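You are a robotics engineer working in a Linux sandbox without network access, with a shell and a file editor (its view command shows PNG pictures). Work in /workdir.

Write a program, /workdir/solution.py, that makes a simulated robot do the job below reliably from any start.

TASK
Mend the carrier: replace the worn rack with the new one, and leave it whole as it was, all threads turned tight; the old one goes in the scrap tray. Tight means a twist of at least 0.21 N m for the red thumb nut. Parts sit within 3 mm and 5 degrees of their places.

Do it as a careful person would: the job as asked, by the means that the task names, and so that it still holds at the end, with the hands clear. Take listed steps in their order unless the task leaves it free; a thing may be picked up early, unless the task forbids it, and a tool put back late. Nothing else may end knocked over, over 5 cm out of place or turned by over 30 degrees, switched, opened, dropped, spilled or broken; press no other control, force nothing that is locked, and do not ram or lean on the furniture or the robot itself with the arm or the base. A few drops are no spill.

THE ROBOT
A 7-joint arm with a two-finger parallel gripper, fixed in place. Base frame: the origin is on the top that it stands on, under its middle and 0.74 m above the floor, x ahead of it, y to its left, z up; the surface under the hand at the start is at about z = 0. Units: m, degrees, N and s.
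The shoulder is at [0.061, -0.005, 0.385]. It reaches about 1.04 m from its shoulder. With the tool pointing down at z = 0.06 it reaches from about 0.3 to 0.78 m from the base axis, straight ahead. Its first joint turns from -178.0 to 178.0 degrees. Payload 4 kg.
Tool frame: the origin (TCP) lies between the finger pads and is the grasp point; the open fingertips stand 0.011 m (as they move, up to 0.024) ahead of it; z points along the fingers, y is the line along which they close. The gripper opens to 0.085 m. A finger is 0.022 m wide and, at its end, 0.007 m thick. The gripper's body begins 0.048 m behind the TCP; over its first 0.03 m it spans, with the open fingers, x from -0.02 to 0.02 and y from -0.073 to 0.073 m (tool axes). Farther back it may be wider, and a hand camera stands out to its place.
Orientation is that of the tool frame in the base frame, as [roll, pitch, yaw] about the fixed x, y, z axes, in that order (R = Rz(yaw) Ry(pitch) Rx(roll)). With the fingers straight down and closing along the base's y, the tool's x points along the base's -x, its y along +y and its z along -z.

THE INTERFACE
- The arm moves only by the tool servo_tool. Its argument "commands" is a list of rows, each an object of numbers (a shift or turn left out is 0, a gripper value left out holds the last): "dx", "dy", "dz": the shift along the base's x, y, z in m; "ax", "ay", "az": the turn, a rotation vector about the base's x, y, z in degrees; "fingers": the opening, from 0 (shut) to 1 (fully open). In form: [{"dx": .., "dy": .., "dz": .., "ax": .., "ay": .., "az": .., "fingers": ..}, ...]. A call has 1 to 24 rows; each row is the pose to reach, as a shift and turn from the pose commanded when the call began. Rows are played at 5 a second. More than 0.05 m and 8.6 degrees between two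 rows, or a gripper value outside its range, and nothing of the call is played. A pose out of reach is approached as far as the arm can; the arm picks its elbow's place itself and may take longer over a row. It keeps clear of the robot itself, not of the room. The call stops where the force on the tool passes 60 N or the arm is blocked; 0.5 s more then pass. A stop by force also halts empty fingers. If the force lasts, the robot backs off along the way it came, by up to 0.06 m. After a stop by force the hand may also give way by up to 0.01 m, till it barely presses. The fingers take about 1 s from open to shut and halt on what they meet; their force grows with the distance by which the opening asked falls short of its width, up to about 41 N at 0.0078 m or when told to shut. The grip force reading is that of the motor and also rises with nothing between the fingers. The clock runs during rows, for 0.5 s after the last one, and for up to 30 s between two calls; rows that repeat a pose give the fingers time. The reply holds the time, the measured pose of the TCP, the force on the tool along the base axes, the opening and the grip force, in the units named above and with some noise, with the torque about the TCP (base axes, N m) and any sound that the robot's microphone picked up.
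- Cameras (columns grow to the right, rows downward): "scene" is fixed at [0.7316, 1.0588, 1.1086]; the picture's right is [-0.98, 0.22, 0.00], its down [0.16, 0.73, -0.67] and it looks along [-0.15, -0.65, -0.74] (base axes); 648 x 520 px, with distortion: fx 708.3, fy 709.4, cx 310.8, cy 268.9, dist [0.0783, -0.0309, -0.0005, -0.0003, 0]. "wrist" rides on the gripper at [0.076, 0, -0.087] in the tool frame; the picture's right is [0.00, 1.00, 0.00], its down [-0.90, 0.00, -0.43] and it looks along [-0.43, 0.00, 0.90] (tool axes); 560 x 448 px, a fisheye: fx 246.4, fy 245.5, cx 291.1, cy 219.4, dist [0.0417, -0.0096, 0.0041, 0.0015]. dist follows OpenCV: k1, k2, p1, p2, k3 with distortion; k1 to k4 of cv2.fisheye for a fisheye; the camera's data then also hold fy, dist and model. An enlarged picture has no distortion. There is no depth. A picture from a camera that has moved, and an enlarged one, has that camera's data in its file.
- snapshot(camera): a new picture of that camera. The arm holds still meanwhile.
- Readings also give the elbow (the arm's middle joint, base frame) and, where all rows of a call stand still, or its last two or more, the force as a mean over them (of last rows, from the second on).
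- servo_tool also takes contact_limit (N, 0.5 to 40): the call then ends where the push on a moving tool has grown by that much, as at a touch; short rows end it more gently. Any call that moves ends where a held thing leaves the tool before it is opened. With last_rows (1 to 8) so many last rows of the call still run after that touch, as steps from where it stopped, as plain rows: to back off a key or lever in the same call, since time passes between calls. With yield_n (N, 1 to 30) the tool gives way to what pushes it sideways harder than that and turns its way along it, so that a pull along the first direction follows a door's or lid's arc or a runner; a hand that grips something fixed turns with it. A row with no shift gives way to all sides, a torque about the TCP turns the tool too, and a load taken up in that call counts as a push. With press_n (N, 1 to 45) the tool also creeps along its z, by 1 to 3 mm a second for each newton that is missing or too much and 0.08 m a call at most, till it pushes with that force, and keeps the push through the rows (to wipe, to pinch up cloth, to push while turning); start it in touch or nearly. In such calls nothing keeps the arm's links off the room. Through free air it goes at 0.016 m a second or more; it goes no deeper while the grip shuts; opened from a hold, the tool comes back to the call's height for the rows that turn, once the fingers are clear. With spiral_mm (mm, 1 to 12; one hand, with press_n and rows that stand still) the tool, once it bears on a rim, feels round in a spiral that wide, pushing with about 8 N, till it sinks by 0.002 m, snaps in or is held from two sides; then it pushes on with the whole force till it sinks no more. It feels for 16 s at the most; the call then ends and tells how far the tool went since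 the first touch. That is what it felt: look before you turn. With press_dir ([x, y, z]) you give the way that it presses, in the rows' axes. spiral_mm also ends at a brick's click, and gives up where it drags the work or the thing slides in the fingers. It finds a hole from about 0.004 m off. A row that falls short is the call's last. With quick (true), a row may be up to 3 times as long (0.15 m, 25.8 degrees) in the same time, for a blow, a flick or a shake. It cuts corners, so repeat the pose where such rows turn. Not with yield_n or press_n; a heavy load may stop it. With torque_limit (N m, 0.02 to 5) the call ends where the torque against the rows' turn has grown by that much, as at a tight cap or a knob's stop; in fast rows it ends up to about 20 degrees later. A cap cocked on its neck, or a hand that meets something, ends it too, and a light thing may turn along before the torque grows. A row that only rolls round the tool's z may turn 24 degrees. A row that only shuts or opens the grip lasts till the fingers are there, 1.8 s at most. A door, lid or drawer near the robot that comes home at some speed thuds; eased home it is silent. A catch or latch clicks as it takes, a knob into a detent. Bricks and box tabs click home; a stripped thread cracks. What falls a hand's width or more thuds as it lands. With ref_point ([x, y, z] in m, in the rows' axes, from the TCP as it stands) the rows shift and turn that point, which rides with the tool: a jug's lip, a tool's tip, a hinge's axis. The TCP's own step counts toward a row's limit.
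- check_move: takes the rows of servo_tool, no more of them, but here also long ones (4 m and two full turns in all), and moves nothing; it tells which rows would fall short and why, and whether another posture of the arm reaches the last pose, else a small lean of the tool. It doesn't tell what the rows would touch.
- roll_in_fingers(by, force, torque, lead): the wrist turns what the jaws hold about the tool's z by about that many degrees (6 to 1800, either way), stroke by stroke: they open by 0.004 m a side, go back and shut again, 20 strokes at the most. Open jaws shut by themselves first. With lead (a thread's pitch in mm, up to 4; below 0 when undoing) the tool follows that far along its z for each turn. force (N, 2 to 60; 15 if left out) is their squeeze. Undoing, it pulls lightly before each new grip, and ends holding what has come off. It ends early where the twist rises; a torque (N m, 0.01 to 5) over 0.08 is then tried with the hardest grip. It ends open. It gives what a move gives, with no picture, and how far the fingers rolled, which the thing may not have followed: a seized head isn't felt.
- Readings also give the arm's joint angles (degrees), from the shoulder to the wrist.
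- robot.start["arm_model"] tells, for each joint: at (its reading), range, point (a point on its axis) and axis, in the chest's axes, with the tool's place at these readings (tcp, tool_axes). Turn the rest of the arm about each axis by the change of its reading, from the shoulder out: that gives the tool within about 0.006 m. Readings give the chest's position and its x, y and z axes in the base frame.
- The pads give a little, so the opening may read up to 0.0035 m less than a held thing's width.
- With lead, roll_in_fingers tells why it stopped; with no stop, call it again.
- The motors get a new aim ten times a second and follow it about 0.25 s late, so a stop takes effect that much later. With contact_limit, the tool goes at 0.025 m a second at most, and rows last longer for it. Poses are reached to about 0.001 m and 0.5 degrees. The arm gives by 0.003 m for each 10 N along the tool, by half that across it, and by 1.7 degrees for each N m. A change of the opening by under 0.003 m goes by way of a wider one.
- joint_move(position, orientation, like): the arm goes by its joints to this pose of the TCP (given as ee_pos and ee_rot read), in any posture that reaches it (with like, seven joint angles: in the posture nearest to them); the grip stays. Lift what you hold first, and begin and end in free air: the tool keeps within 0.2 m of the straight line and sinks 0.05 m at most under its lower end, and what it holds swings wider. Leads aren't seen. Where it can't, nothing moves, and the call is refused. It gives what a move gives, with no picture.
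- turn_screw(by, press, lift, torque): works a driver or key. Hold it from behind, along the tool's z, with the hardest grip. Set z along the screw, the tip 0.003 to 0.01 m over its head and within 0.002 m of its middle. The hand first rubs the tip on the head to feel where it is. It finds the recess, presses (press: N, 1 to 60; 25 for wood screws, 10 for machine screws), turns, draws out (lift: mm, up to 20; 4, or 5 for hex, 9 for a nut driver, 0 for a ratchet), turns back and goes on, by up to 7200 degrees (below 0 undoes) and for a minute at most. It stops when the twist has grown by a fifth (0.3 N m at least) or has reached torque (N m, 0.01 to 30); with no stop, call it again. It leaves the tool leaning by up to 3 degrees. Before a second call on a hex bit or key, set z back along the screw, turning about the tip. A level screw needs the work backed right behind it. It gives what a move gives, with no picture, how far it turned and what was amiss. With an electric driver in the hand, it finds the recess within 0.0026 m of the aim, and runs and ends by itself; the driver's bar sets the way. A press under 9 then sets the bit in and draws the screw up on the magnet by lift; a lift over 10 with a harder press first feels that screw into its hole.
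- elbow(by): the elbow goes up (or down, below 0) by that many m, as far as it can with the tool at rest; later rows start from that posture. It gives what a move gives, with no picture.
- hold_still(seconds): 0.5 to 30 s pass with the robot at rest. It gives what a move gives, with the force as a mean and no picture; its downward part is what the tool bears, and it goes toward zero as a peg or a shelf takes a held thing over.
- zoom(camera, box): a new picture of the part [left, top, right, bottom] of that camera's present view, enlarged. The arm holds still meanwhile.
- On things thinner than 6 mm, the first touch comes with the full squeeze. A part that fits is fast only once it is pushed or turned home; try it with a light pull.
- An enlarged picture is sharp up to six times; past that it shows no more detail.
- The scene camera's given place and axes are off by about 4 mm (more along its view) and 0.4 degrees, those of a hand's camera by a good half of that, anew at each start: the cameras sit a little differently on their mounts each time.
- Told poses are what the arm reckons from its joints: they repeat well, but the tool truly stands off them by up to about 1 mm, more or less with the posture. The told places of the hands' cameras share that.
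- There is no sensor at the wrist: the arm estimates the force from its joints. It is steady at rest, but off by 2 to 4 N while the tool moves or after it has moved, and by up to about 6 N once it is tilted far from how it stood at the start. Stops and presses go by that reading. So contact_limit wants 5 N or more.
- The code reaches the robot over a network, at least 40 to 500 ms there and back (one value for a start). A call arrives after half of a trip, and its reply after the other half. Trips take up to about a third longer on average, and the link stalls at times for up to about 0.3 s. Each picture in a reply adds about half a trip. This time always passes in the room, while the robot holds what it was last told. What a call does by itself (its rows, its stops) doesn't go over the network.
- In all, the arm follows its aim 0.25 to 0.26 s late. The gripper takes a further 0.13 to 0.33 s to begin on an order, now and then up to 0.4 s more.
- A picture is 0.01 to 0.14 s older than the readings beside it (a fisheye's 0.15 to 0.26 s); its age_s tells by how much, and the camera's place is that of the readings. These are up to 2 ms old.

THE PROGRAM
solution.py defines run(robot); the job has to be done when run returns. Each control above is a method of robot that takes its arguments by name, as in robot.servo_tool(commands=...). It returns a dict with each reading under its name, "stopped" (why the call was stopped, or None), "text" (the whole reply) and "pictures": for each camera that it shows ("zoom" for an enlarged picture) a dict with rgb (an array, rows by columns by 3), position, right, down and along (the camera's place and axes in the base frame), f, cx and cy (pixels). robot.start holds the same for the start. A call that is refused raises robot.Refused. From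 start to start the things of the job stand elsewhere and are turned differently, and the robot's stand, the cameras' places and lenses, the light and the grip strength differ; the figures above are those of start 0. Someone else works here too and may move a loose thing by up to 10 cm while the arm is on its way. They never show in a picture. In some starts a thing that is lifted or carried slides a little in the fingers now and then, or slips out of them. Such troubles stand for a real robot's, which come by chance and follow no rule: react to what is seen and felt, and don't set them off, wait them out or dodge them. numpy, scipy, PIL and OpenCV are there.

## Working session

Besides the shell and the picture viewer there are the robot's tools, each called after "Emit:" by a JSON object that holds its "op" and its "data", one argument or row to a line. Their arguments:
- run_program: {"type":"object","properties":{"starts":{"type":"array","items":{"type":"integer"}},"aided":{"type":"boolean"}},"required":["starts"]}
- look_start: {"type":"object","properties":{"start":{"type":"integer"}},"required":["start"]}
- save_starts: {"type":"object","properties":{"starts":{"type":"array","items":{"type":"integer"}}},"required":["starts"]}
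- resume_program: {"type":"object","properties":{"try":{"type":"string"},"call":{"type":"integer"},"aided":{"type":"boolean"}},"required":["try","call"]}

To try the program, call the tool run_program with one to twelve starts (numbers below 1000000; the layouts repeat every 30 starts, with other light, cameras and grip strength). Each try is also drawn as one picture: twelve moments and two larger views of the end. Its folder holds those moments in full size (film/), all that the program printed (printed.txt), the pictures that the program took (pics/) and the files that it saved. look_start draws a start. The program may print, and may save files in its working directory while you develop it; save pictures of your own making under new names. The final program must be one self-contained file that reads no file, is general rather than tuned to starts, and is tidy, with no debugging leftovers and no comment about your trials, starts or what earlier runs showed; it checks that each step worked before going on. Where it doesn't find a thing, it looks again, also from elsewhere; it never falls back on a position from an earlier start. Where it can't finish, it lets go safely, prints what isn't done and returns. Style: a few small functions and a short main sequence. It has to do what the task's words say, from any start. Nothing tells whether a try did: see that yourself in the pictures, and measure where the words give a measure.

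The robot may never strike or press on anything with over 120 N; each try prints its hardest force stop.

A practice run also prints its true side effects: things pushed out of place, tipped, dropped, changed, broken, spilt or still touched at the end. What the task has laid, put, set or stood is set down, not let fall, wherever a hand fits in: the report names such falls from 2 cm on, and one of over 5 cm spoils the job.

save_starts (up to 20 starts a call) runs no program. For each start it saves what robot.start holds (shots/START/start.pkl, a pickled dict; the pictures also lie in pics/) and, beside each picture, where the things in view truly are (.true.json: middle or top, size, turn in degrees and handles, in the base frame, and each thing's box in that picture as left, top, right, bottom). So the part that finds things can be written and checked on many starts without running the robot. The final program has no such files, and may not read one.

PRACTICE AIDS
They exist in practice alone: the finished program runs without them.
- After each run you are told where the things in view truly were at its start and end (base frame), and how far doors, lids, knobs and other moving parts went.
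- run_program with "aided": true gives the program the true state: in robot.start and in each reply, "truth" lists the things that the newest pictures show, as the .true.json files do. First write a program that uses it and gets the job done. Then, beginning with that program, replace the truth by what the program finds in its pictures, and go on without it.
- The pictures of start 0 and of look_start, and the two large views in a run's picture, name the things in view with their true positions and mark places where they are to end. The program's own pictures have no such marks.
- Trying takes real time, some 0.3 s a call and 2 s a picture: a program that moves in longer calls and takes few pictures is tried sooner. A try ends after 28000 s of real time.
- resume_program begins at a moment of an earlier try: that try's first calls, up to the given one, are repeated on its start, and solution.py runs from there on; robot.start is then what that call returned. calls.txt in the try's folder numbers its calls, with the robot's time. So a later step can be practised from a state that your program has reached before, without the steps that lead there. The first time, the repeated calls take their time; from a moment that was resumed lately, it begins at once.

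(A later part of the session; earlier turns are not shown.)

```bash
cd /workdir && sed -n 420,800p dev/sol.py
```

```text
        self.take_in(robot.start)
        self.lens = self.carried(robot.start["pictures"]["wrist"], np.linalg.inv(self.pose))
        self.mount = ORIGIN  # how the camera sits off its told place, in the tool frame
        self.bear()

    def bear(self, points=FINGERTIPS):
        """Keep how high the hand has to go with its load, and how far that stands out to the side."""
        self.cruise = CARRY_HEIGHT + max(points[:, 2].max() - GRIP_HEIGHT, 0)
        self.span = np.linalg.norm(points[:, :2], axis=1).max()

    def take_in(self, reply):
        self.reply, self.joints, self.pose = reply, reply["joint angles"], pose_at(reply["ee_pos"])
        self.pose[:3, :3] = Rotation.from_euler("xyz", reply["ee_rot"], degrees=True).as_matrix()
        self.aim = self.pose

    def call(self, control, **arguments):
        try:
            self.take_in(getattr(self.robot, control)(**arguments))
        except self.robot.Refused as why:
            raise Mishap(f"{control} was refused: {why}") from why

    def play(self, poses, opening=None, row=0, **limits):
        """One call through these poses, with a new opening from some row on; returns whether it touched."""
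        steps = [np.r_[pose[:3, 3] - self.aim[:3, 3], turn_of(pose[:3, :3] @ self.aim[:3, :3].T)] for pose in poses]
        rows = [dict(zip(("dx", "dy", "dz", "ax", "ay", "az"), step.tolist())) for step in steps]
        if opening is not None:
            rows[row]["fingers"] = min(opening / FULL_OPENING, 1.0)
        self.call("servo_tool", commands=rows, **limits)
        stopped = self.reply["stopped"]
        if stopped and not (limits and "force" in stopped):
            raise Mishap(stopped)
        if "out of reach" not in self.reply["text"]:
            self.aim = at_height(poses[-1], self.pose[2, 3]) if stopped else poses[-1]
        elif np.abs(self.pose - poses[-1]).max(0) @ [0.1, 0, 0, 1] > 0.005:
            raise Mishap("a pose was out of reach")
        return bool(stopped)

    def heading(self):
        """How far the wrist has wound the camera anticlockwise from pointing outward."""
        wrist = self.joints[4] + self.joints[6]
        return wrist + wrapped(yaw_of(plumb(self.aim)) - bearing(self.aim) - wrist)

    def path(self, goal, pace):
        """Poses on the straight way to the goal, turning the way that leaves the wrist least wound.

        The hand's lean goes round with it while it holds something, so that this stays level.
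        """
        start, shift = plumb(self.aim), (goal - self.aim)[:3, 3]
        spin = wrapped(yaw_of(plumb(goal)) - yaw_of(start))
        if abs(self.heading() + spin + bearing(start) - bearing(goal)) > 185 and abs(spin) > 10:
            spin -= 360 * np.sign(self.heading() + spin)
        along = spin * Z * (self.reply["finger_force"] > 10)
        tilt, change = tilt_of(self.aim), turn(-along) @ tilt_of(goal) - tilt_of(self.aim)
        swing = abs(spin) * (1 + np.radians(np.linalg.norm(tilt) / 2)) + np.linalg.norm(change)
        count = int(max(np.linalg.norm(shift) / pace, swing / 8)) + 1
        return [moved(moved(start, shift * part, spin * part * Z), 0, turn(along * part) @ (tilt + change * part))
                for part in np.arange(1, count + 1) / count]

    def move(self, goal, pace=0.035, settle=0, opening=None):
        poses = self.path(goal, pace) + [goal] * settle
        for first in range(0, len(poses), 24):
            self.play(poses[first:first + 24], opening)

    def arrive(self, goal, opening=None):
        """A move through free air that makes up for any way the arm has given at earlier touches."""
        self.move(goal, settle=2, opening=opening)
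        log('arrive', show(np.linalg.inv(goal) @ self.pose))  # DEBUG
        if np.linalg.norm(self.reply["ft_force"]) > 12:
            raise Mishap("the hand has met something")
        if np.linalg.norm((self.pose - goal)[:3, 3]) > 0.0018 or np.linalg.norm(turn_of(goal.T @ self.pose)) > 0.8:
            self.aim = self.pose
            self.move(goal, settle=2)

    def rise(self, z=0.0, pace=0.035):
        if self.aim[2, 3] < max(z, self.cruise) - 0.004:
            self.move(leaning(at_height(self.aim, max(z, self.cruise))), pace)

    def survey(self, angle, distance=0.5):
        """Up, and round to a lookout in this direction."""
        self.rise()
        if self.aim[2, 3] < LOOKOUT_HEIGHT - 0.01:
            self.move(aloft(bearing(self.aim), radius(self.aim), yaw_of(self.aim)))
        halfway = (bearing(self.aim) + angle) / 2
        if abs(halfway - angle) > 35:
            self.move(aloft(halfway, distance, halfway))
        self.move(aloft(angle, distance, angle), settle=2)

    def travel(self, goal, opening=None):
        """Up, across and down to the goal; higher up if the way leads past the robot's plate."""
        way = np.linspace(self.aim[:3, 3], goal[:3, 3], 30)
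        height = self.cruise + 0.04 * (off_plate(way) < self.span + 0.015)
        self.rise(height)
        if self.aim[2, 3] > LOOKOUT_HEIGHT - 0.05:
            self.move(aloft(bearing(goal), radius(goal), yaw_of(goal)), opening=opening)
        if goal[2, 3] < height - 0.005:
            self.move(at_height(goal, height), opening=opening)
        self.arrive(goal, opening)

    def hone(self, goal):
        """Ease down to the goal, and make up for what friction in the joints leaves of the way."""
        self.move(moved(goal, 0.002 * Z), pace=0.005, settle=2)
        log('hone', show(np.linalg.inv(goal) @ self.pose))  # DEBUG
        shift = (goal - self.pose)[:3, 3] * [1, 1, 0] - 0.002 * Z
        self.move(moved(self.aim, shift, wrapped(yaw_of(goal) - yaw_of(self.pose)) * Z), settle=2)

    def lower(self, z, force=6):
        """Down to this height or to the first touch; returns whether it touched."""
        if self.play(self.path(at_height(self.aim, z), 0.006)[:24], contact_limit=force):
            return True
        held_up = self.pose[2, 3] > self.aim[2, 3] + 0.003
        if held_up:
            self.move(at_height(self.aim, self.pose[2, 3]))
        return held_up

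    def roll(self, heading):
        """Poses that turn the hand about its own axis to this heading."""
        angle = heading - self.heading()
        count = int(abs(angle) / 23.5) + 1
        return [moved(self.aim, 0, angle * (i + 1) / count * Z) for i in range(count)]

    def straighten(self):
        """Unwind the arm if its elbow has swung far aside or its wrist has turned over."""
        if abs(self.joints[2]) > 70 or abs(self.joints[4]) > 90:
            with suppress(Mishap):
                self.rise(LOOKOUT_HEIGHT - 0.06)
            if self.pose[2, 3] < CARRY_HEIGHT + 0.03:
                raise Mishap("the arm is wound up and cannot rise")
            goal = aloft(bearing(self.aim), 0.5, bearing(self.aim))
            self.call("joint_move", position=goal[:3, 3].tolist(), orientation=[180, 0, yaw_of(goal)],
                      like=[bearing(goal), 30, 0, 80, 0, 70, 0])

    def grip(self, opening):
        self.play([self.aim], opening)

    def holds(self, kind):
        return abs(self.reply["opening"] - kind.width - 0.001) < 0.0055 and self.reply["finger_force"] > 10

    @staticmethod
    def carried(pic, pose):
        """The picture with its camera moved by this pose."""
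        axes = {axis: pose[:3, :3] @ pic[axis] for axis in ("right", "down", "along")}
        return {**pic, **axes, "position": placed(pose, np.array(pic["position"]))}

    def look(self, kind=None, pose=None):
        """A picture from the hand; an enlarged one if it is of a small part."""
        if kind is None or kind.long:
            pic = self.robot.snapshot(camera="wrist")["pictures"]["wrist"]
        else:
            lens = self.carried(self.lens, self.pose @ self.mount)
            size, centre = np.array(lens["rgb"].shape[1::-1]), placed(pose, 0.7 * kind.height * Z)
            half = size / size[1] * np.clip(pixels_per_metre(lens, centre) * (0.7 * kind.length + 0.007), 38, 150)
            middle = np.clip(project(lens, centre), half, size - half)
            pic = self.robot.zoom(camera="wrist", box=np.r_[middle - half, middle + half].tolist())["pictures"]["zoom"]
        return self.carried(pic, self.pose @ self.mount @ np.linalg.inv(self.pose))


# ---------------------------------------------------------------- finding things

class Job:
    """What is known of the bench."""

    def __init__(self, robot):
        self.robot, self.hand = robot, Hand(robot)
        self.carrier = None  # the rack's seat, x pointing away from the robot
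        self.nuts = [Thing(f"the {end} nut", NUT) for end in ("near", "far")]
        self.blocks = [Thing(f"the {end} block", BLOCK) for end in ("near", "far")]
        self.worn, self.new = Thing("the worn rack", WORN_RACK), Thing("the new rack", NEW_RACK)
        self.tray = Thing("the scrap tray", TRAY)
        self.held = None  # pose of the gripped part in the tool frame

    def others(self, thing):
        """Kind and pose of everything else whose place is known."""
        things = self.nuts + self.blocks + [self.worn, self.new, self.tray]
        known = [(t.kind, t.pose) for t in things if t is not thing and t.pose is not None]
        fixed = [(BASE, at_height(self.carrier, 0)), (STAND, pose_at([*PLATE.mean(0), 0.04]))]
        return known + fixed + [(STUD, at_height(nut.seat, 0)) for nut in self.nuts]

    def room(self, thing, points):
        """How near the points come to anything but this thing."""
        return min(kind.gap(pose, points) for kind, pose in self.others(thing))

    def depth(self, points):
        """How far the points lie behind the carrier: on the tray's side, toward the leaflet and the wall."""
        across = (points - self.carrier[:3, 3]) @ self.carrier[:3, 1]
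        if self.tray.pose is None:
            return np.abs(across)
        return across * np.sign((self.tray.pose - self.carrier)[:3, 3] @ self.carrier[:3, 1])

    def in_reach(self, pose):
        """Whether the hand can get to a place and to the lookout over it."""
        places = np.array([pose, aloft(bearing(pose), radius(pose), 0)])[:, :3, 3]
        clear = off_plate(places) > 0.02 and self.depth(places).max() < 0.33
        return clear and -70 < bearing(pose) < 135 and abs(lean_needed(hand_over(pose))) < 36


def wide_views(job):
    """Pictures of the bench, from ever new places."""
    for angle in (30, 65, 0, -15):
        yield job.robot.snapshot(camera="scene")["pictures"]["scene"]
        job.hand.survey(angle)
        yield job.hand.look()


def sight_nut(hand, guess):
    pose, agreement = fit(hand.look(NUT, guess), NUT, guess, ON_STUD)
    if agreement < 0.45:
        raise Mishap("no nut to be seen on the stud")
    return pose


def calibrate(hand, sights):
    """Work out how the camera sits from sightings of two nuts; returns where each sighting puts its nut."""
    def tops(unknown):
        mount = moved(ORIGIN, unknown[:3], unknown[3:6])
        mount[:3, 3] += hand.lens["position"] - mount[:3, :3] @ hand.lens["position"]
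        return mount, np.array([placed(tool @ mount, top) for _, tool, top in sights])

    def misses(unknown):
        out = [unknown[:3] / 0.003, unknown[3:6] / 0.3]
        for (index, tool, _), top in zip(sights, tops(unknown)[1]):
            miss = top - [*unknown[6 + 2 * index:8 + 2 * index], NUT_SEAT + NUT.height]
            ray = top - placed(tool, hand.lens["position"])
            out.append((miss - 0.7 * ray * (miss @ ray) / (ray @ ray)) / 0.00025)
        return np.concatenate(out)

    start = np.r_[np.zeros(6), tops(np.zeros(6))[1][:2, :2].ravel()]
    solution = least_squares(misses, start, x_scale=[0.001] * 3 + [0.1] * 3 + [0.001] * 4)
    log('mount', solution.x[:3] * 1000, solution.x[3:6], 'res', np.abs(solution.fun[6:]).max().round(1))  # DEBUG
    if np.abs(solution.fun[6:]).max() > 5:
        raise Mishap("the sightings of the nuts disagree")
    hand.mount, seen = tops(solution.x)
    return seen


def spot_nuts(hand, rough):
    """Rough poses of the two nuts on the carrier, seen from aside if glare hides their colour."""
    for side in (0, 0.07, -0.07):
        hand.travel(hand_over(rough @ pose_at(side * Y), 0.14, TOOTH_X), opening=FULL_OPENING)
        pic = hand.look()
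        red = tinted(pic, NUT.tint)
        nuts = [spot(pic, red, NUT, at_height(rough @ pose_at(x * X), NUT_SEAT), 0.06) for x in (-STUD_X, STUD_X)]
        if all(nut is not None for nut in nuts) and abs(apart(*nuts) - 2 * STUD_X) < 0.015:
            return nuts
    raise Mishap("the rack that was seen is not on the carrier")


def measure_carrier(job, rough):
    """Sight the two nuts from several poses, and set the places of all parts by them."""
    hand, sights = job.hand, []
    hand.mount = ORIGIN
    nuts = spot_nuts(hand, rough)
    hand.move(hand_over(rough, 0.14, TOOTH_X), settle=1)
    for index, spin in ((0, None), (1, None), (1, 0), (0, 0), (0, 100), (0, -100)):
        if spin is not None:
            hand.move(hand_over(pose_at(nuts[index][:3, 3], yaw_of(rough) + spin), 0.047), settle=3)
        seen = sight_nut(hand, nuts[index])
        sights.append((index, hand.pose, placed(np.linalg.inv(hand.pose) @ seen, NUT.height * Z)))
        nuts[index] = pose_at([*seen[:2, 3], NUT_SEAT])
    near, far, over_far, over_near = calibrate(hand, sights)[:4, :2]
    yaw = np.degrees(np.arctan2(*(far - near)[::-1]))
    job.carrier = job.worn.pose = job.worn.seat = job.new.seat = pose_at([*(near + far) / 2, RACK_SEAT], yaw)
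    for stud, nut, block, outward in zip((over_near, over_far), job.nuts, job.blocks, (-X, X)):
        nut.pose = nut.seat = pose_at([*stud, NUT_SEAT], yaw)
        block.pose = block.seat = pose_at([*stud, BLOCK_SEAT], yaw) @ pose_at(0.0004 * outward)  # clear of the rack's step


def find_carrier(job, rack):
    """Find the carrier by its worn rack."""
    job.hand.survey(28)
    for pic in wide_views(job):
        rough = spot(pic, tinted(pic, rack.kind.tint), rack.kind._replace(length=0.2), pose_at([0.42, 0.15, RACK_SEAT]), 0.65)
        if rough is not None and lean_needed(hand_over(rough)) == 0 and off_plate(rack.kind.bulk(rough)) > 0.03:
            try:
                return measure_carrier(job, facing(rough, bearing(rough), 180))
            except Mishap as why:
                print("Looking again:", why)
    raise Mishap("the carrier was not found")


def measure(job, thing, near):
    """How and where a thing lies near a pose, seen from where the hand is; None if it isn't there."""
    wide, best, found = job.hand.look(), 0.45 if thing.kind is TRAY else 0.55, None
    share = tinted(wide, thing.kind.tint, job.others(thing))
    for kind, level, turns in ways_to_lie(thing.upright):
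        rough = spot(wide, share, kind, at_height(near, level), 0.3)
        if rough is None or (level and not kind.long and apart(rough, job.carrier) > 0.17):
            continue
        rough = facing(rough, bearing(rough) if kind.long else yaw_of(job.carrier), kind.period)
        pic = wide if kind.long else job.hand.look(kind, rough)
        for attitude in turns:
            pose, agreement = fit(pic, kind, rough @ moved(ORIGIN, 0, attitude), PERCHED if level else RESTING)
            if agreement > best:
                best, found = agreement, (kind, pose if level else at_height(pose, 0))
        if best > (0.72 if kind.long else 0.82):
            break
    return found


def inspect(job, thing, pose, spin):
    """Measure a thing from close by, following it if it lies elsewhere; None if it isn't there."""
    for _ in range(3):
        if not job.in_reach(pose):
            return None
        below = pose_at([*pose[:2, 3], 0], yaw_of(pose))
        turned = facing(below, bearing(below), 180 if thing.kind.long else 90) @ pose_at(0, spin)
        view = hand_over(turned, 0.2, TOOTH_X) if thing.kind.long else hand_over(turned, CARRY_HEIGHT + pose[2, 3] / 2)
        job.hand.travel(leaning(view), opening=FULL_OPENING)
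        found = measure(job, thing, below)
        if found is None or apart(found[1], pose) < 0.03:
            return found
        pose = found[1]


def search(job, thing):
    """The places where a thing may lie: where it was last, then wherever it shows from high up."""
    if thing.pose is not None:
        yield thing.pose
    known = job.others(thing)
    for pic in wide_views(job):
        rough = spot(pic, tinted(pic, thing.kind.tint, known), thing.upright, pose_at([0.42, 0.15, 0]), 0.65)
        if rough is None:
            continue
        known.append((thing.upright, rough))
        if job.in_reach(rough):
            job.hand.survey(bearing(rough), radius(rough) - 0.03)
            found = measure(job, thing, rough)
            if found:
                yield found[1]


def locate(job, thing):
    """Measure how and where a loose thing lies now."""
    for rough in search(job, thing):
        found = inspect(job, thing, rough, 0) or inspect(job, thing, rough, 70)
        if found:
            thing.kind, thing.pose = found
            log('located', thing.name, thing.kind.roll, thing.kind.pitch, show(thing.pose))  # DEBUG
            return
    raise Mishap(f"{thing.name} was not found")


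def free_place(job, thing, hand_at):
    """The nearest place by the carrier with room for the thing and the hand, which hand_at puts there."""
    bulk, shell = thing.kind.bulk(job.held)[::7], hull(thing.kind.width + SLACK)

    def cost(place):
        tool = hand_at(place)
        body, hand, wrist = placed(tool, bulk), placed(tool, shell), radius(tool @ pose_at(-HAND_LENGTH * Z))
        room = min(job.room(thing, body) - 0.017, job.room(thing, hand))
        off_bench = max(job.depth(body).max() - 0.16, job.depth(hand).max() - 0.2, -job.depth(body).min() - 0.27)
        awkward = max(0.028 - room, 0.33 - wrist, (radius(tool) - 0.65) / 3, 0.12 - off_plate(body), 0)
        unsafe = max(0.008 - room, 0.3 - wrist, wrist - 0.66, radius(tool) - 0.83, off_bench, 0)
        return apart(tool, job.hand.pose) + 20 * awkward + 100 * unsafe

    grid = product(np.arange(-0.38, 0.39, 0.02), np.arange(-0.25, 0.26, 0.02))
    return min((at_height(job.carrier @ pose_at([x, y, 0]), 0) for x, y in grid), key=cost)


# ---------------------------------------------------------------- handling

def note_hold(job, kind, pose):
    """Keep how the gripped part sits: the pads leave it free to slide and to pitch."""
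    held = np.linalg.inv(job.hand.pose) @ pose
    pitch = np.arctan2(-held[0, 2], -held[2, 2])
    shows = abs(pitch) * kind.length > 0.0015
    job.held = moved(hand_over(ORIGIN, 0), held[:3, 3], np.degrees(pitch) * shows * Y)
    job.hand.bear(kind.bulk(job.held))


def check_hold(job, thing):
    """Measure how the thing sits in the fingers now."""
    hand = job.hand
    if not hand.holds(thing.kind):
        raise Mishap(f"{thing.name} is not in the fingers")
    guess = hand.pose @ job.held
    pose, agreement = fit(hand.look(thing.kind, guess), thing.kind, guess, GRIPPED, (hand.pose[:3, 0], Z))
    log('held', thing.name, show(np.linalg.inv(hand.pose) @ pose @ hand_over(ORIGIN, 0)), round(agreement, 2))  # DEBUG
    if agreement < 0.3:
        raise Mishap(f"{thing.name} cannot be made out in the fingers")
    note_hold(job, thing.kind, pose @ pose_at(-thing.kind.parallax * X))
```

```bash
cd /workdir && sed -n 800,1200p dev/sol.py
```

```text
def grips(kind):
    """Poses of the hand on a part, the handiest first."""
    height = max(GRIP_HEIGHT, (kind.height + 0.005) * bool(kind.roll))
    if kind.long:
        heights = [height] if kind.roll else [height, TOOTH_GRIP_HEIGHT]
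        return [hand_over(ORIGIN, z, offset) for z, offset in product(heights, (TOOTH_X, -TOOTH_X))]
    spins = sorted((spin for spin in range(-165, 181, 15) if spin % kind.period == 0), key=abs)
    return [hand_over(pose_at(0, spin), height, pitch=pitch) for pitch, spin in product([-25] * (kind.pitch >= 90) + [0], spins)]


def best_grip(job, thing, pose, choices):
    """The hand's pose for the handiest grip that has room and needs little leaning, and the room that it has."""
    choices, hand, rated = choices or grips(thing.kind), hull(thing.kind.width + SLACK), []
    for rank, grip in enumerate(choices):
        tool = leaning(pose @ grip)
        axes = pose[:3, :3].T @ tool[:3, :3]
        keep_up = 0.035 * abs(axes[2, 1]) + 0.011 * abs(axes[2, 0]) - 0.024 * (1 + axes[2, 2])
        tool = moved(tool, keep_up * Z - 0.018 * pose[:3, :2] @ axes[:2, 2])
        room = job.room(thing, placed(tool, hand))
        flaws = 0.008 * rank / len(choices) + 0.1 * abs(tool[2, 1]) + 0.0004 * abs(lean_needed(pose @ grip))
        rated.append((min(room, 0.01) - flaws, tool, room))
    return max(rated, key=lambda entry: entry[0])[1:]


def close_on(job, thing, choices):
    """Come down round the thing and shut the fingers."""
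    hand, opening = job.hand, thing.kind.width + SLACK
    tool, _ = best_grip(job, thing, thing.pose, choices)
    log('grip', thing.name, show(np.linalg.inv(thing.pose) @ tool), round(_ * 1000, 1))  # DEBUG
    hand.travel(moved(tool, 0.045 * Z), opening=opening)
    if hand.lower(tool[2, 3]) and hand.pose[2, 3] > tool[2, 3] + 0.002:
        thing.snag = thing.pose
        raise Mishap(f"the fingers met something on the way to {thing.name}")
    hand.move(tool)
    hand.grip(0)
    if not hand.holds(thing.kind):
        thing.snag = thing.pose
        hand.grip(opening)
        raise Mishap(f"the fingers missed {thing.name}")


def press_home(hand, rack):
    """Free a rack that has canted on its studs: press its ends down in turn, the fingertips astride the studs."""
    home = 0
    for end in (-1, 1) * 4:
        hand.travel(hand_over(rack.seat, STUD_TOP + 0.015, end * (STUD_X + 0.011)), opening=0.015)
        hand.lower(RACK_SEAT + 0.022, 25)
        log('pressed', end, hand.pose[2, 3])  # DEBUG
        home = home + 1 if hand.pose[2, 3] < RACK_SEAT + 0.038 else 0
        if home == 2:
            rack.pose = rack.seat
            break
    hand.rise()


def draw_off(job, thing):
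    """Lift the held thing slowly, and let go of it if it binds."""
    hand = job.hand
    if hand.play(hand.path(at_height(hand.aim, hand.cruise), 0.006)[:24], contact_limit=15):
        let_go(job, thing, hand.pose @ job.held)
        if thing.kind.long and thing.on_stud():
            press_home(hand, thing)
        raise Mishap(f"{thing.name} does not come up")


def pick_up(job, thing, choices=None):
    """Grip a thing as it lies and lift it, drawing it out first if it lies under the robot's plate."""
    hand = job.hand
    close_on(job, thing, choices)
    note_hold(job, thing.kind, thing.pose)
    job.held[1, 3] = 0  # the pads have centred it
    away = turn(bearing(thing.pose) * Z) @ X
    out = next(d for d in np.arange(0, 0.5, 0.01) if off_plate(thing.kind.bulk(thing.pose) + d * away) > 0.015)
    if out:
        hand.move(moved(hand.aim, 0.01 * Z))
        hand.move(moved(hand.aim, out * away), pace=0.015)
    if thing.on_carrier():
        draw_off(job, thing)
    hand.rise(pace=0.025)


def let_go(job, thing, pose):
    """Open the fingers and draw the hand back."""
    hand = job.hand
    hand.grip(thing.kind.width + 0.012)
    thing.pose, job.held = pose, None
    hand.bear()
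    if hand.aim[2, 2] > -0.9:
        hand.move(hand.aim @ pose_at(-0.05 * Z), pace=0.006)
    hand.rise()


def put_down(job, thing, place):
    """Set the held thing down level at this place."""
    hand = job.hand
    hand.travel(at_height(place @ np.linalg.inv(job.held), hand.cruise))
    check_hold(job, thing)
    tool = place @ np.linalg.inv(job.held)
    hand.move(moved(tool, 0.045 * Z), pace=0.025)
    if not hand.lower(tool[2, 3] - 0.008) or hand.pose[2, 3] > tool[2, 3] + 0.008:
        raise Mishap(f"{thing.name} did not come to rest")
    log('put down', (hand.pose[2, 3] - tool[2, 3]) * 1000)  # DEBUG
    let_go(job, thing, place)


def set_aside(job, thing):
    put_down(job, thing, free_place(job, thing, lambda place: place @ np.linalg.inv(job.held)))


def tip_over(job, thing):
    """Turn a fallen part toward its foot: set it down leaning past its balance."""
    hand, spin = job.hand, np.clip(thing.kind.roll, -90, 90)

    def over(place, z):
        return hand_over(pose_at(place[:3, 3], bearing(place) + spin), z)

    pick_up(job, thing)
    place = free_place(job, thing, lambda place: leaning(over(place, 0.03), 55))
    hand.cruise += 0.025
    hand.travel(leaning(over(place, hand.cruise)))
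    hand.call("elbow", by=0.3)
    hand.travel(leaning(over(place, 0.06), 55))
    if not hand.lower(0.012, 12) or hand.pose[2, 3] > 0.048:
        raise Mishap(f"{thing.name} did not come to rest")
    hand.move(moved(hand.aim, 0.002 * Z))
    let_go(job, thing, pose_at(place[:3, 3], bearing(place) + spin))
    hand.rise(CARRY_HEIGHT + 0.025)
    hand.move(leaning(plumb(hand.aim)))
    hand.straighten()


def hemmed_in(job, thing):
    """Whether the fingers have failed on a loose thing where it lies, or have no room beside it on the bench."""
    if thing.snag is not None and apart(thing.snag, thing.pose) < 0.008:
        return not thing.on_stud()
    on_bench = not thing.on_carrier() and job.room(thing, thing.pose[None, :3, 3] + 0.01 * Z) > 0
    return on_bench and best_grip(job, thing, thing.pose, None)[1] < 0.001


def drag_clear(job, thing):
    """Press the shut fingertips on a thing and slide it to where they have room beside it."""
    def lean(shift):
        return lean_needed(moved(top, shift))

    def merit(shift):
        way = [job.room(thing, body + part * shift) for part in (0.3, 0.6, 1)]
        room = best_grip(job, thing, moved(thing.pose, shift), None)[1]
        return min(room, 0.025) + 3 * min(*way, 0) - 0.1 * np.linalg.norm(shift) - 0.001 * abs(lean(shift))

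    hand, body = job.hand, thing.kind.bulk(thing.pose)
    level = facing(pose_at(body.mean(0), yaw_of(thing.pose)), bearing(thing.pose), 90)
    top = hand_over(level, thing.kind.height / 2 + 0.02)
    shift = max((length * level[:3, :3] @ way for length, way in product((0.025, 0.05, 0.1), spokes(8))), key=merit)
    log('DRAG', thing.name, shift * 1000)  # DEBUG
    hand.travel(leaning(top, max(lean(0), lean(shift), key=abs)) @ pose_at(-FINGERTIPS[0, 2] * Z), opening=0)
    if hand.lower(0.032):
        hand.move(moved(hand.aim, -0.002 * Z))
        hand.move(moved(hand.aim, shift), pace=0.005, settle=1)
    thing.snag = None
    hand.rise()


def make_ready(job, thing):
    """See that a part lies where the hand can take it from straight above, and on its foot unless it is scrap."""
    for attempt in range(7):
        if not thing.on_stud():
            locate(job, thing)
        if attempt < 2 and hemmed_in(job, thing):
            drag_clear(job, thing)
        elif thing.kind is not thing.upright and thing is not job.worn:
            tip_over(job, thing)
        elif thing.on_stud() or np.linalg.norm(tilt_of(best_grip(job, thing, thing.pose, None)[0])) < 2.5:
            return
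        else:
            pick_up(job, thing)
            set_aside(job, thing)
    raise Mishap(f"{thing.name} will not lie on its foot")


def take(job, thing, first_choice=None):
    """Get a part into the hand, from its stud or from wherever it lies."""
    make_ready(job, thing)
    if thing.kind is NUT and thing.on_stud():
        unscrew(job, thing)
    else:
        pick_up(job, thing, None if first_choice is None else [first_choice] + grips(thing.kind))


def lower_onto_stud(job, thing, seat):
    """Line the held part up over its seat and lower it, trying a little to each side if it catches."""
    hand = job.hand
    for x, y, spin in NUDGES:
        aim = seat @ pose_at([x, y, 0], spin)
        hand.travel(at_height(aim, STUD_TOP + 0.017) @ np.linalg.inv(job.held))
        check_hold(job, thing)
        hand.hone(at_height(aim, STUD_TOP + 0.004) @ np.linalg.inv(job.held))
        log('align', show(np.linalg.inv(aim) @ hand.pose @ job.held))  # DEBUG
        bottom = (aim @ np.linalg.inv(job.held))[2, 3]
        touched = hand.lower(bottom - 0.005, 8)
        log('lowered', touched, (hand.pose[2, 3] - bottom) * 1000, show(np.linalg.inv(aim) @ hand.pose @ job.held))  # DEBUG
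        if touched and abs(hand.pose[2, 3] - bottom) < 0.0025:
            return
        draw_off(job, thing)
    raise Mishap(f"{thing.name} does not go down onto its seat")


# ---------------------------------------------------------------- screwing

def stroke(hand, nut, way):
    """Take a new grip on a nut on its stud, and turn it: way is 1 to undo and -1 to do up."""
    hand.grip(NUT.width + 0.012)
    start = hand_over(pose_at(nut.pose[:3, 3], bearing(hand.aim) - way * STROKE / 2))
    hand.play(hand.roll(-way * STROKE / 2) + [start] * 2, opening=0, row=-1)
    if not hand.holds(NUT):
        raise Mishap(f"the fingers missed {nut.name}")
    hand.play(hand.roll(way * STROKE / 2))
    nut.pose = at_height(nut.seat, min(nut.pose[2, 3] + way * PITCH * STROKE / 360, THREAD_END))


def comes_free(hand):
    """Whether the gripped nut follows a light pull."""
    before, height = hand.aim, hand.pose[2, 3]
    hand.move(at_height(before, height + 0.003), settle=2)
    if hand.pose[2, 3] > height + 0.0018 and hand.holds(NUT):
        return True
    hand.move(before)
    return False


def unscrew(job, nut):
    """Undo a nut and lift it off."""
    hand = job.hand
    nut.pose = at_height(nut.seat, nut.pose[2, 3])
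    close_on(job, nut, [hand_over(ORIGIN)])
    for _ in range(14):
        stroke(hand, nut, 1)
        if nut.pose[2, 3] > THREAD_END - 0.0005 and comes_free(hand):
            job.held = hand_over(ORIGIN)
            return hand.rise(pace=0.01)
    raise Mishap(f"{nut.name} does not come off")


def sight_height(hand, nut):
    """Let go of a nut on its stud and measure how high it stands."""
    hand.grip(NUT.width + 0.012)
    poses = hand.roll(0)
    hand.play(poses + poses[-1:] * 2)
    seen = sight_nut(hand, nut.pose)
    ray = placed(seen, NUT.height * Z) - placed(hand.pose, hand.lens["position"])
    height = seen[2, 3] + ray[2] * ((nut.seat - seen)[:2, 3] @ ray[:2]) / (ray[:2] @ ray[:2])
    log('nut height', show(seen), 'expected', show(nut.pose), 'height', round(height * 1000, 2))  # DEBUG
    return height


def run_down(job, nut):
    """Start the held nut on the end of its stud and turn it down till it is nearly home."""
    hand = job.hand
    nut.pose, job.held = at_height(nut.seat, THREAD_END - PITCH * STROKE / 360), None
    hand.bear()
    hand.move(at_height(hand.aim, hand.pose[2, 3] - 0.001))
    hand.play(hand.roll(STROKE / 2))
    hand.play(hand.roll(-STROKE / 2))
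    while nut.pose[2, 3] > NUT_SEAT + 0.0015:
        stroke(hand, nut, -1)
    if sight_height(hand, nut) > nut.pose[2, 3] + 0.003:
        nut.pose = at_height(nut.seat, THREAD_END)
        raise Mishap(f"{nut.name} has not taken the thread")


def tighten(hand, nut):
    for _ in range(3):
        hand.grip(0)
        hand.call("roll_in_fingers", by=720, lead=1000 * PITCH, torque=TIGHT)
        if "rose to the torque" in hand.reply["text"]:
            nut.pose = nut.seat
            if sight_height(hand, nut) > NUT_SEAT + 0.002:
                raise Mishap(f"{nut.name} has jammed short of its seat")
            return hand.rise()
    raise Mishap(f"{nut.name} does not get tight")


# ---------------------------------------------------------------- the steps

def take_off(job, part):
    if part.on_carrier():
        take(job, part)
        set_aside(job, part)


def scrap(job, rack):
    """Lay the rack in the tray, gripped so that the arm reaches there."""
    locate(job, job.tray)
    side = -1 if radius(job.tray.pose) > 0.5 else 1
    place = at_height(facing(job.tray.pose, yaw_of(job.carrier), 180), TRAY_FLOOR) @ pose_at(0.012 * side * X)
    lean = 1.3 * lean_needed(hand_over(place, offset=side * TOOTH_X))
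    take(job, rack, hand_over(ORIGIN, offset=side * TOOTH_X, pitch=lean))
    put_down(job, rack, place)
    locate(job, job.tray)
    locate(job, rack)
    extent = np.abs(rack.kind.bulk(np.linalg.inv(job.tray.pose) @ rack.pose)).max(0)
    log('in tray', extent)  # DEBUG
    if np.any(extent > [TRAY.length / 2, TRAY.width / 2, TRAY.height + 0.015]):
        raise Mishap(f"{rack.name} is not in the tray")


def put_on(job, part):
    take(job, part)
    lower_onto_stud(job, part, part.seat)
    let_go(job, part, part.seat)


def screw_on(job, nut):
    take(job, nut)
    lower_onto_stud(job, nut, at_height(nut.seat, THREAD_END))
    run_down(job, nut)
    tighten(job.hand, nut)


def make_safe(job, thing):
    """After a mishap: set down what is still held and open the fingers; returns whether the thing went astray."""
    hand = job.hand
    if job.held is not None and hand.holds(thing.kind):
        try:
            if hand.aim[2, 3] < CARRY_HEIGHT - 0.01:
                draw_off(job, thing)
            hand.straighten()
            set_aside(job, thing)
        except Mishap as why:
            print("Amiss:", why)
    astray = job.held is not None
    if astray:
        if hand.holds(thing.kind):
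            hand.lower(GRIP_HEIGHT)
        thing.pose, job.held = pose_at([*(hand.pose @ job.held)[:2, 3], 0], yaw_of(job.carrier)), None
    if hand.reply["finger_force"] > 5:
        hand.grip(thing.kind.width + 0.016)
    hand.bear()
    hand.rise(CARRY_HEIGHT + 0.03 * astray, pace=0.015)
    return astray


def persist(job, step, thing):
    """Do a step with a thing, starting it anew after a mishap; returns whether it got done."""
    astray = False
    for attempt in range(ATTEMPTS):
        try:
            if attempt:
                astray = make_safe(job, thing) or astray
            job.hand.straighten()
            if astray:
                locate(job, thing)
                astray = False
            log('STEP', step.__name__, thing.name, attempt)  # DEBUG
            step(job, thing)
            return True
        except Mishap as why:
            print("Amiss:", why)
    return False


def plan(job):
    steps = [(find_carrier, job.worn), (locate, job.tray), (make_ready, job.new)]
    steps += [(take_off, part) for pair in zip(job.nuts, job.blocks) for part in pair]
    steps += [(scrap, job.worn)] + [(put_on, part) for part in (job.new, *job.blocks)]
    return steps + [(screw_on, nut) for nut in job.nuts]


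def run(robot):
    job = Job(robot)
    steps = plan(job)
    while steps and persist(job, *steps[0]):
        steps.pop(0)
    try:
        if steps:
            make_safe(job, steps[0][1])
        job.hand.rise(0.2)
    except Mishap as why:
        print("The hand could not be cleared:", why)
    for step, thing in steps:
        print(f"Not done: {step.__name__.replace('_', ' ')}, {thing.name}")
    if not steps:
        print("The carrier is mended.")
```

```bash
cd /workdir && ls runs/024_start109 && ls runs | grep 024 | head -3; grep -n "far block" runs/024_start109/log.txt | head -20; cat dev/x3.py; cat dev/build.sh
```

```text
calls.txt
film
film.png
fit001_8.jpg
fit001_8.pkl
fit002_9.jpg
fit002_9.pkl
fit003_11.jpg
fit003_11.pkl
fit004_13.jpg
fit004_13.pkl
fit005_15.jpg
fit005_15.pkl
fit006_18.jpg
fit006_18.pkl
fit007_23.jpg
fit007_23.pkl
fit008_26.jpg
fit008_26.pkl
fit009_30.jpg
fit009_30.pkl
fit010_33.jpg
fit010_33.pkl
fit011_66.jpg
fit011_66.pkl
fit012_78.jpg
fit012_78.pkl
fit013_114.jpg
fit013_114.pkl
fit014_126.jpg
fit014_126.pkl
fit015_132.jpg
fit015_132.pkl
fit016_140.jpg
fit016_140.pkl
fit017_146.jpg
fit017_146.pkl
fit018_148.jpg
fit018_148.pkl
fit019_150.jpg
fit019_150.pkl
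fit020_158.jpg
fit020_158.pkl
fit021_166.jpg
fit021_166.pkl
fit022_167.jpg
fit022_167.pkl
fit023_168.jpg
fit023_168.pkl
fit024_168.jpg
fit024_168.pkl
fit025_168.jpg
fit025_168.pkl
fit026_168.jpg
fit026_168.pkl
fit027_168.jpg
fit027_168.pkl
fit028_168.jpg
fit028_168.pkl
fit029_168.jpg
fit029_168.pkl
fit030_168.jpg
fit030_168.pkl
fit031_168.jpg
fit031_168.pkl
fit032_168.jpg
fit032_168.pkl
fit033_168.jpg
fit033_168.pkl
fit034_168.jpg
fit034_168.pkl
fit035_168.jpg
fit035_168.pkl
fit036_168.jpg
fit036_168.pkl
fit037_168.jpg
fit037_168.pkl
fit038_168.jpg
fit038_168.pkl
fit039_168.jpg
fit039_168.pkl
fit040_168.jpg
fit040_168.pkl
fit041_169.jpg
fit041_169.pkl
fit042_170.jpg
fit042_170.pkl
fit043_171.jpg
fit043_171.pkl
fit044_171.jpg
fit044_171.pkl
fit045_171.jpg
fit045_171.pkl
fit046_171.jpg
fit046_171.pkl
fit047_171.jpg
fit047_171.pkl
fit048_171.jpg
fit048_171.pkl
fit049_171.jpg
fit049_171.pkl
fit050_171.jpg
fit050_171.pkl
fit051_171.jpg
fit051_171.pkl
fit052_171.jpg
fit052_171.pkl
fit053_171.jpg
fit053_171.pkl
fit054_171.jpg
fit054_171.pkl
fit055_171.jpg
fit055_171.pkl
fit056_171.jpg
fit056_171.pkl
fit057_171.jpg
fit057_171.pkl
fit058_171.jpg
fit058_171.pkl
fit059_171.jpg
fit059_171.pkl
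fit060_171.jpg
fit060_171.pkl
fit061_172.jpg
fit061_172.pkl
fit062_173.jpg
fit062_173.pkl
fit063_174.jpg
fit063_174.pkl
fit064_174.jpg
fit064_174.pkl
fit065_174.jpg
fit065_174.pkl
fit066_174.jpg
fit066_174.pkl
fit067_174.jpg
fit067_174.pkl
fit068_174.jpg
fit068_174.pkl
fit069_174.jpg
fit069_174.pkl
fit070_174.jpg
fit070_174.pkl
fit071_174.jpg
fit071_174.pkl
fit072_174.jpg
fit072_174.pkl
fit073_174.jpg
fit073_174.pkl
fit074_174.jpg
fit074_174.pkl
fit075_174.jpg
fit075_174.pkl
fit076_174.jpg
fit076_174.pkl
fit077_174.jpg
fit077_174.pkl
fit078_174.jpg
fit078_174.pkl
fit079_174.jpg
fit079_174.pkl
fit080_174.jpg
fit080_174.pkl
fit081_175.jpg
fit081_175.pkl
fit082_176.jpg
fit082_176.pkl
fit083_177.jpg
fit083_177.pkl
fit084_177.jpg
fit084_177.pkl
fit085_177.jpg
fit085_177.pkl
fit086_177.jpg
fit086_177.pkl
fit087_177.jpg
fit087_177.pkl
fit088_177.jpg
fit088_177.pkl
fit089_177.jpg
fit089_177.pkl
fit090_177.jpg
fit090_177.pkl
fit091_177.jpg
fit091_177.pkl
fit092_177.jpg
fit092_177.pkl
fit093_177.jpg
fit093_177.pkl
fit094_177.jpg
fit094_177.pkl
fit095_177.jpg
fit095_177.pkl
fit096_177.jpg
fit096_177.pkl
fit097_177.jpg
fit097_177.pkl
fit098_177.jpg
fit098_177.pkl
fit099_177.jpg
fit099_177.pkl
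fit100_177.jpg
fit100_177.pkl
fit101_185.jpg
fit101_185.pkl
fit102_193.jpg
fit102_193.pkl
fit103_194.jpg
fit103_194.pkl
fit104_195.jpg
fit104_195.pkl
fit105_195.jpg
fit105_195.pkl
fit106_195.jpg
fit106_195.pkl
fit107_195.jpg
fit107_195.pkl
fit108_195.jpg
fit108_195.pkl
fit109_195.jpg
fit109_195.pkl
fit110_195.jpg
fit110_195.pkl
fit111_195.jpg
fit111_195.pkl
fit112_195.jpg
fit112_195.pkl
fit113_195.jpg
fit113_195.pkl
fit114_195.jpg
fit114_195.pkl
fit115_195.jpg
fit115_195.pkl
fit116_195.jpg
fit116_195.pkl
fit117_195.jpg
fit117_195.pkl
fit118_195.jpg
fit118_195.pkl
fit119_195.jpg
fit119_195.pkl
fit120_195.jpg
fit120_195.pkl
fit121_195.jpg
fit121_195.pkl
fit122_205.jpg
fit122_205.pkl
fit123_208.jpg
fit123_208.pkl
fit124_209.jpg
fit124_209.pkl
fit125_210.jpg
fit125_210.pkl
fit126_210.jpg
fit126_210.pkl
fit127_210.jpg
fit127_210.pkl
fit128_210.jpg
fit128_210.pkl
fit129_210.jpg
fit129_210.pkl
fit130_210.jpg
fit130_210.pkl
fit131_210.jpg
fit131_210.pkl
fit132_210.jpg
fit132_210.pkl
fit133_210.jpg
fit133_210.pkl
fit134_210.jpg
fit134_210.pkl
fit135_210.jpg
fit135_210.pkl
fit136_210.jpg
fit136_210.pkl
fit137_210.jpg
fit137_210.pkl
fit138_210.jpg
fit138_210.pkl
fit139_210.jpg
fit139_210.pkl
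fit140_210.jpg
fit140_210.pkl
fit141_210.jpg
fit141_210.pkl
fit142_210.jpg
fit142_210.pkl
fit143_218.jpg
fit143_218.pkl
fit144_226.jpg
fit144_226.pkl
fit145_234.jpg
fit145_234.pkl
fit146_261.jpg
fit146_261.pkl
fit147_266.jpg
fit147_266.pkl
fit148_270.jpg
fit148_270.pkl
fit149_278.jpg
fit149_278.pkl
fit150_305.jpg
fit150_305.pkl
fit151_310.jpg
fit151_310.pkl
log.txt
pics
printed.txt
solution.py
024_start100
024_start101
024_start102
151:[118 313s] STEP take_off the far block 0
152:[118 313s] grip the far block (0.0,0.0,27.5|180.00,0.00,0.00) 17.8
163:[126 328s] held the far block (0.2,0.1,28.0|-0.64,1.37,-0.15) 0.78
345:[190 437s] STEP put_on the far block 0
380:[195 440s] located the far block 0 0 (588.5,134.9,0.0|0.00,0.00,0.13)
381:[195 440s] grip the far block (0.0,0.0,27.5|180.00,0.00,0.00) 30.4
389:[201 456s] PRINT Amiss: the fingers missed the far block
391:[202 458s] STEP put_on the far block 1
430:[210 463s] located the far block 0 0 (669.0,146.3,0.0|0.00,0.00,-0.23)
431:[210 463s] grip the far block (0.0,0.0,27.5|180.00,0.00,0.00) 35.6
442:[218 481s] held the far block (0.5,0.3,27.1|-0.38,0.25,-0.62) 0.69

# ---- test: let things fall out of the fingers at random while they are carried sideways
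_rng = np.random.default_rng(0)
_left = {'n': 4}
_Job = Job
class Job(_Job):
    def __init__(self, robot):
        super().__init__(robot)
        _S['job'] = self
        _S['rng'] = np.random.default_rng(int(abs(robot.start['pictures']['scene']['f']) * 1000) % 100000)
_play = Hand.play
def play(self, poses, opening=None, row=0, **limits):
    job, rng = _S['job'], _S['rng']
    if job.held is not None and opening is None and not limits and len(poses) > 3 and apart(poses[-1], self.aim) > 0.06 and _left['n'] and rng.random() < 0.3:
        _left['n'] -= 1
        k = int(rng.integers(0, len(poses) - 2))
        log('PRINT INJECT drop', k, len(poses))
        _play(self, poses[:k + 3], 0.085, k)
        _play(self, [self.aim], 0)
        raise Mishap('injected drop')
    return _play(self, poses, opening, row, **limits)
Hand.play = play
cd /workdir; cat dev/sol.py dev/debug.py $1 > solution.py; python3 -c "import solution" && rm -rf __pycache__
```

View /workdir/runs/024_start109/film.png

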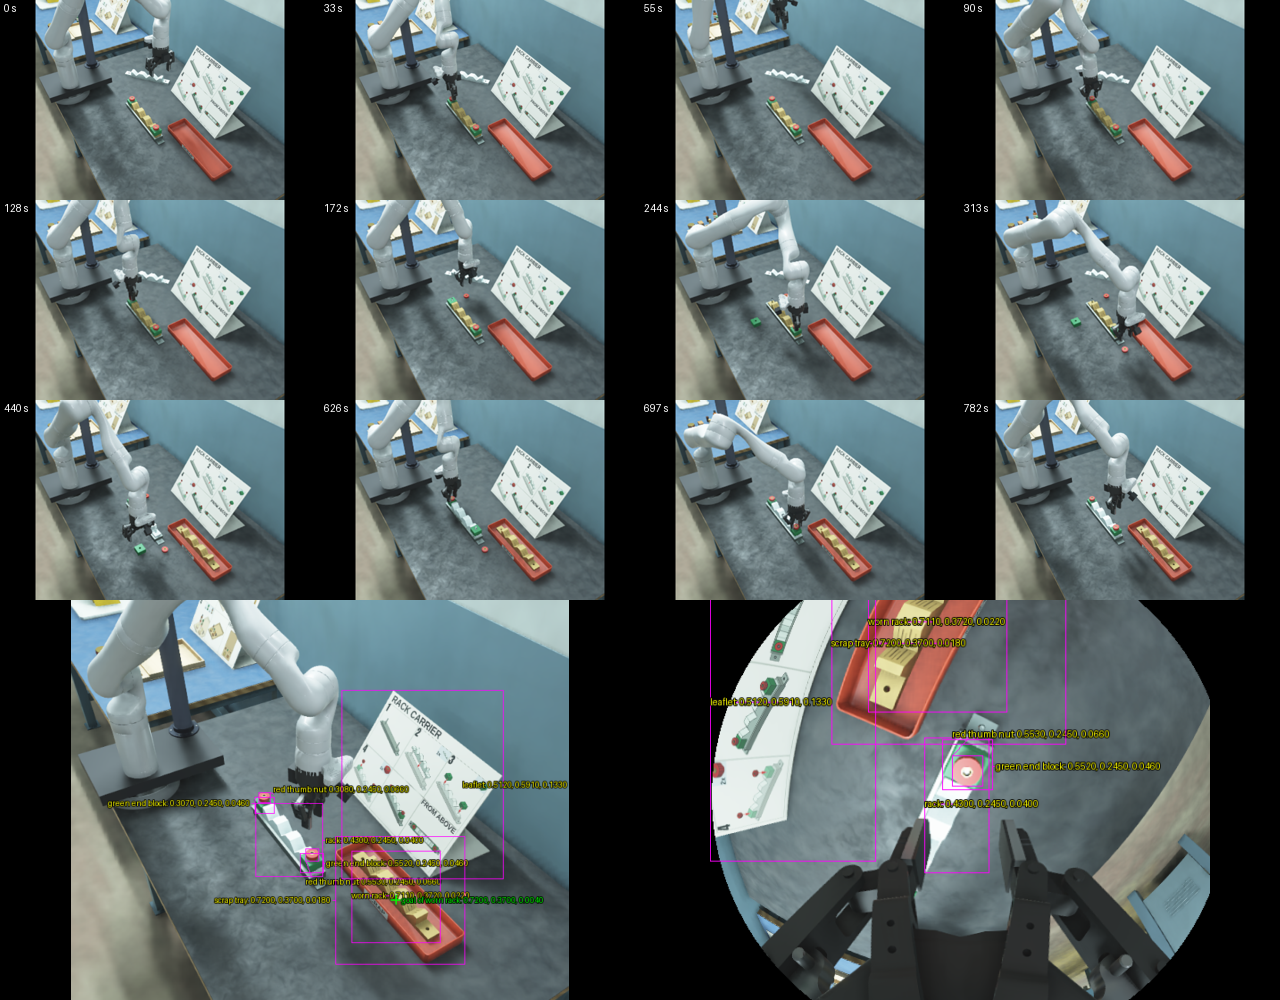

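```bash
cd /workdir && cat runs/024_start109/printed.txt; for s in 108 110 104; do echo == $s; grep -E "lowered|STEP|PRINT" runs/024_start$s/log.txt | cut -c1-150; done
```

```text
[201 456s] Amiss: the fingers missed the far block
[312 782s] The carrier is mended.
== 108
[0 0s] STEP find_carrier the worn rack 0
[18 33s] STEP locate the scrap tray 0
[26 48s] STEP make_ready the new rack 0
[33 64s] STEP take_off the near nut 0
[70 182s] STEP take_off the near block 0
[82 205s] STEP take_off the far nut 0
[118 328s] STEP take_off the far block 0
[130 351s] STEP scrap the worn rack 0
[148 386s] STEP put_on the new rack 0
[165 420s] lowered True -0.9740050905677546 (0.3,0.6,-0.9|-0.10,0.10,-0.03)
[167 423s] STEP put_on the near block 0
[181 446s] lowered True 0.014098789030463077 (0.1,-0.2,0.0|-0.10,-0.10,-0.03)
[183 449s] STEP put_on the far block 0
[197 473s] lowered True 20.94508240487454 (0.1,-0.1,20.9|-0.00,0.00,-0.13)
[203 482s] lowered True 35.43835350915175 (-0.6,0.5,35.4|0.00,0.00,0.37)
[209 492s] lowered True -0.09066367881844367 (0.6,0.1,-0.1|0.00,0.00,0.27)
[211 495s] STEP screw_on the near nut 0
[225 520s] lowered True 5.1674748095209555 (0.4,-0.0,5.2|0.10,0.10,-0.03)
[231 528s] lowered True 5.292261387032177 (0.2,-0.2,5.3|0.20,0.00,-0.03)
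[237 536s] lowered True 5.846537737239227 (-0.3,1.0,5.8|0.20,0.00,-0.03)
[243 545s] lowered True 6.111915285389957 (0.2,1.0,6.1|0.20,0.00,-0.03)
[249 553s] lowered True 0.5057019506347904 (-0.1,1.8,0.5|0.20,0.10,-0.03)
[279 674s] STEP screw_on the far nut 0
[293 696s] lowered True -0.1972500199913102 (0.3,-0.3,-0.2|-0.10,0.00,0.07)
[324 833s] PRINT The carrier is mended.
== 110
[0 0s] STEP find_carrier the worn rack 0
[18 29s] STEP locate the scrap tray 0
[26 41s] STEP make_ready the new rack 0
[33 59s] STEP take_off the near nut 0
[70 168s] STEP take_off the near block 0
[82 188s] STEP take_off the far nut 0
[118 304s] STEP take_off the far block 0
[130 323s] STEP scrap the worn rack 0
[148 352s] STEP put_on the new rack 0
[164 382s] lowered True 0.1277995470761739 (0.1,0.4,0.1|-0.10,0.00,-0.02)
[166 384s] STEP put_on the near block 0
[180 404s] lowered True -0.17238362738809104 (0.1,-0.1,-0.2|-0.20,0.00,-0.12)
[182 406s] STEP put_on the far block 0
[198 429s] lowered True 20.952564057155925 (-0.5,0.1,21.0|-0.10,-0.10,-0.12)
[204 437s] lowered True 34.798934920686015 (-1.8,-0.5,34.8|-0.20,0.40,-0.02)
[210 445s] lowered True -0.3961616450248867 (0.4,-0.2,-0.4|-0.10,-0.10,-0.02)
[212 447s] STEP screw_on the near nut 0
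[226 468s] lowered True 0.5888860853917877 (-0.5,0.3,0.6|-0.00,-0.10,0.18)
[256 575s] STEP screw_on the far nut 0
[270 594s] lowered True -0.22936011883452345 (-1.1,-0.1,-0.2|-0.00,0.10,-0.02)
[301 713s] PRINT The carrier is mended.
== 104
[0 0s] STEP find_carrier the worn rack 0
[18 31s] STEP locate the scrap tray 0
[26 43s] STEP make_ready the new rack 0
[47 95s] STEP take_off the near nut 0
[88 224s] STEP take_off the near block 0
[100 246s] STEP take_off the far nut 0
[136 370s] STEP take_off the far block 0
[148 392s] STEP scrap the worn rack 0
[166 424s] STEP put_on the new rack 0
[179 447s] lowered True 0.20839114704483686 (-0.0,0.4,0.1|-0.00,-0.10,0.10)
[181 450s] STEP put_on the near block 0
[195 472s] lowered True -0.14609107535488303 (0.4,-0.3,-0.1|-0.00,-0.20,0.10)
[197 475s] STEP put_on the far block 0
[211 497s] lowered True 0.2407945458637456 (0.1,0.3,0.2|0.00,0.00,0.10)
[213 499s] STEP screw_on the near nut 0
[227 520s] lowered True 0.2497986258592072 (-0.5,-0.3,0.3|0.10,-0.10,0.10)
[257 637s] STEP screw_on the far nut 0
[271 658s] lowered True 0.5291505871367896 (0.6,0.4,0.5|0.10,-0.10,0.00)
[302 796s] PRINT The carrier is mended.
```

```bash
cd /workdir && cat dev/bias.py; for r in 016 017 018 019 020 024; do echo "## $r"; python3 dev/bias.py $r 2>/dev/null | grep tries; done; grep -l "does not go down" runs/*/log.txt
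```

```text
import sys,glob,re,numpy as np,collections
R=collections.defaultdict(list)
for f in [g for p in sys.argv[1:] for g in sorted(glob.glob(f'/workdir/runs/{p}_start*/log.txt'))]:
    step=None;k=0
    for l in open(f):
        if ' STEP ' in l: step=' '.join(l.split()[3:-1]);k=0
        m=re.search(r'(align|lowered \w+ \S+) \(([^|]*)\|',l)
        if m and m[1]=='align': a=np.array(eval(m[2]))
        elif m:
            b=np.array(eval(m[2])); ok=abs(float(m[1].split()[2]))<2.5
            R[step].append((k,ok,*(b-a)[:2],*b[:2])); k+=1
for s,v in R.items():
    v=np.array(v,float); print(s,'tries by nudge',[(int((v[:,0]==k).sum()),int(v[v[:,0]==k,1].sum())) for k in range(7) if (v[:,0]==k).any()])
    g=v[(v[:,0]==0)&(v[:,1]==1)]; print('    first ok: moved',g[:,2:4].mean(0).round(2),g[:,2:4].std(0).round(2),'end',g[:,4:].mean(0).round(2),g[:,4:].std(0).round(2))
## 016
put_on the new rack tries by nudge [(8, 8)]
put_on the near block tries by nudge [(7, 7)]
put_on the far block tries by nudge [(7, 5), (2, 0), (2, 2)]
screw_on the near nut tries by nudge [(7, 6), (1, 1)]
screw_on the far nut tries by nudge [(7, 7)]
## 017
put_on the new rack tries by nudge [(11, 11)]
put_on the near block tries by nudge [(11, 10), (1, 1)]
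put_on the far block tries by nudge [(11, 6), (5, 0), (5, 5)]
screw_on the near nut tries by nudge [(11, 11)]
screw_on the far nut tries by nudge [(11, 11)]
## 018
put_on the new rack tries by nudge [(9, 9)]
put_on the near block tries by nudge [(9, 9)]
put_on the far block tries by nudge [(9, 5), (4, 0), (4, 4)]
screw_on the near nut tries by nudge [(8, 8)]
screw_on the far nut tries by nudge [(8, 8)]
## 019
## 020
put_on the new rack tries by nudge [(10, 9)]
put_on the near block tries by nudge [(9, 9)]
put_on the far block tries by nudge [(10, 3), (7, 1), (6, 5), (1, 0), (1, 0), (1, 0), (1, 0)]
screw_on the near nut tries by nudge [(9, 9)]
screw_on the far nut tries by nudge [(8, 8)]
## 024
put_on the new rack tries by nudge [(12, 12)]
put_on the near block tries by nudge [(12, 11), (1, 1)]
put_on the far block tries by nudge [(12, 9), (3, 0), (3, 3)]
screw_on the near nut tries by nudge [(12, 10), (2, 0), (2, 0), (2, 1), (1, 1)]
screw_on the far nut tries by nudge [(12, 12)]
runs/020_start3/log.txt
```

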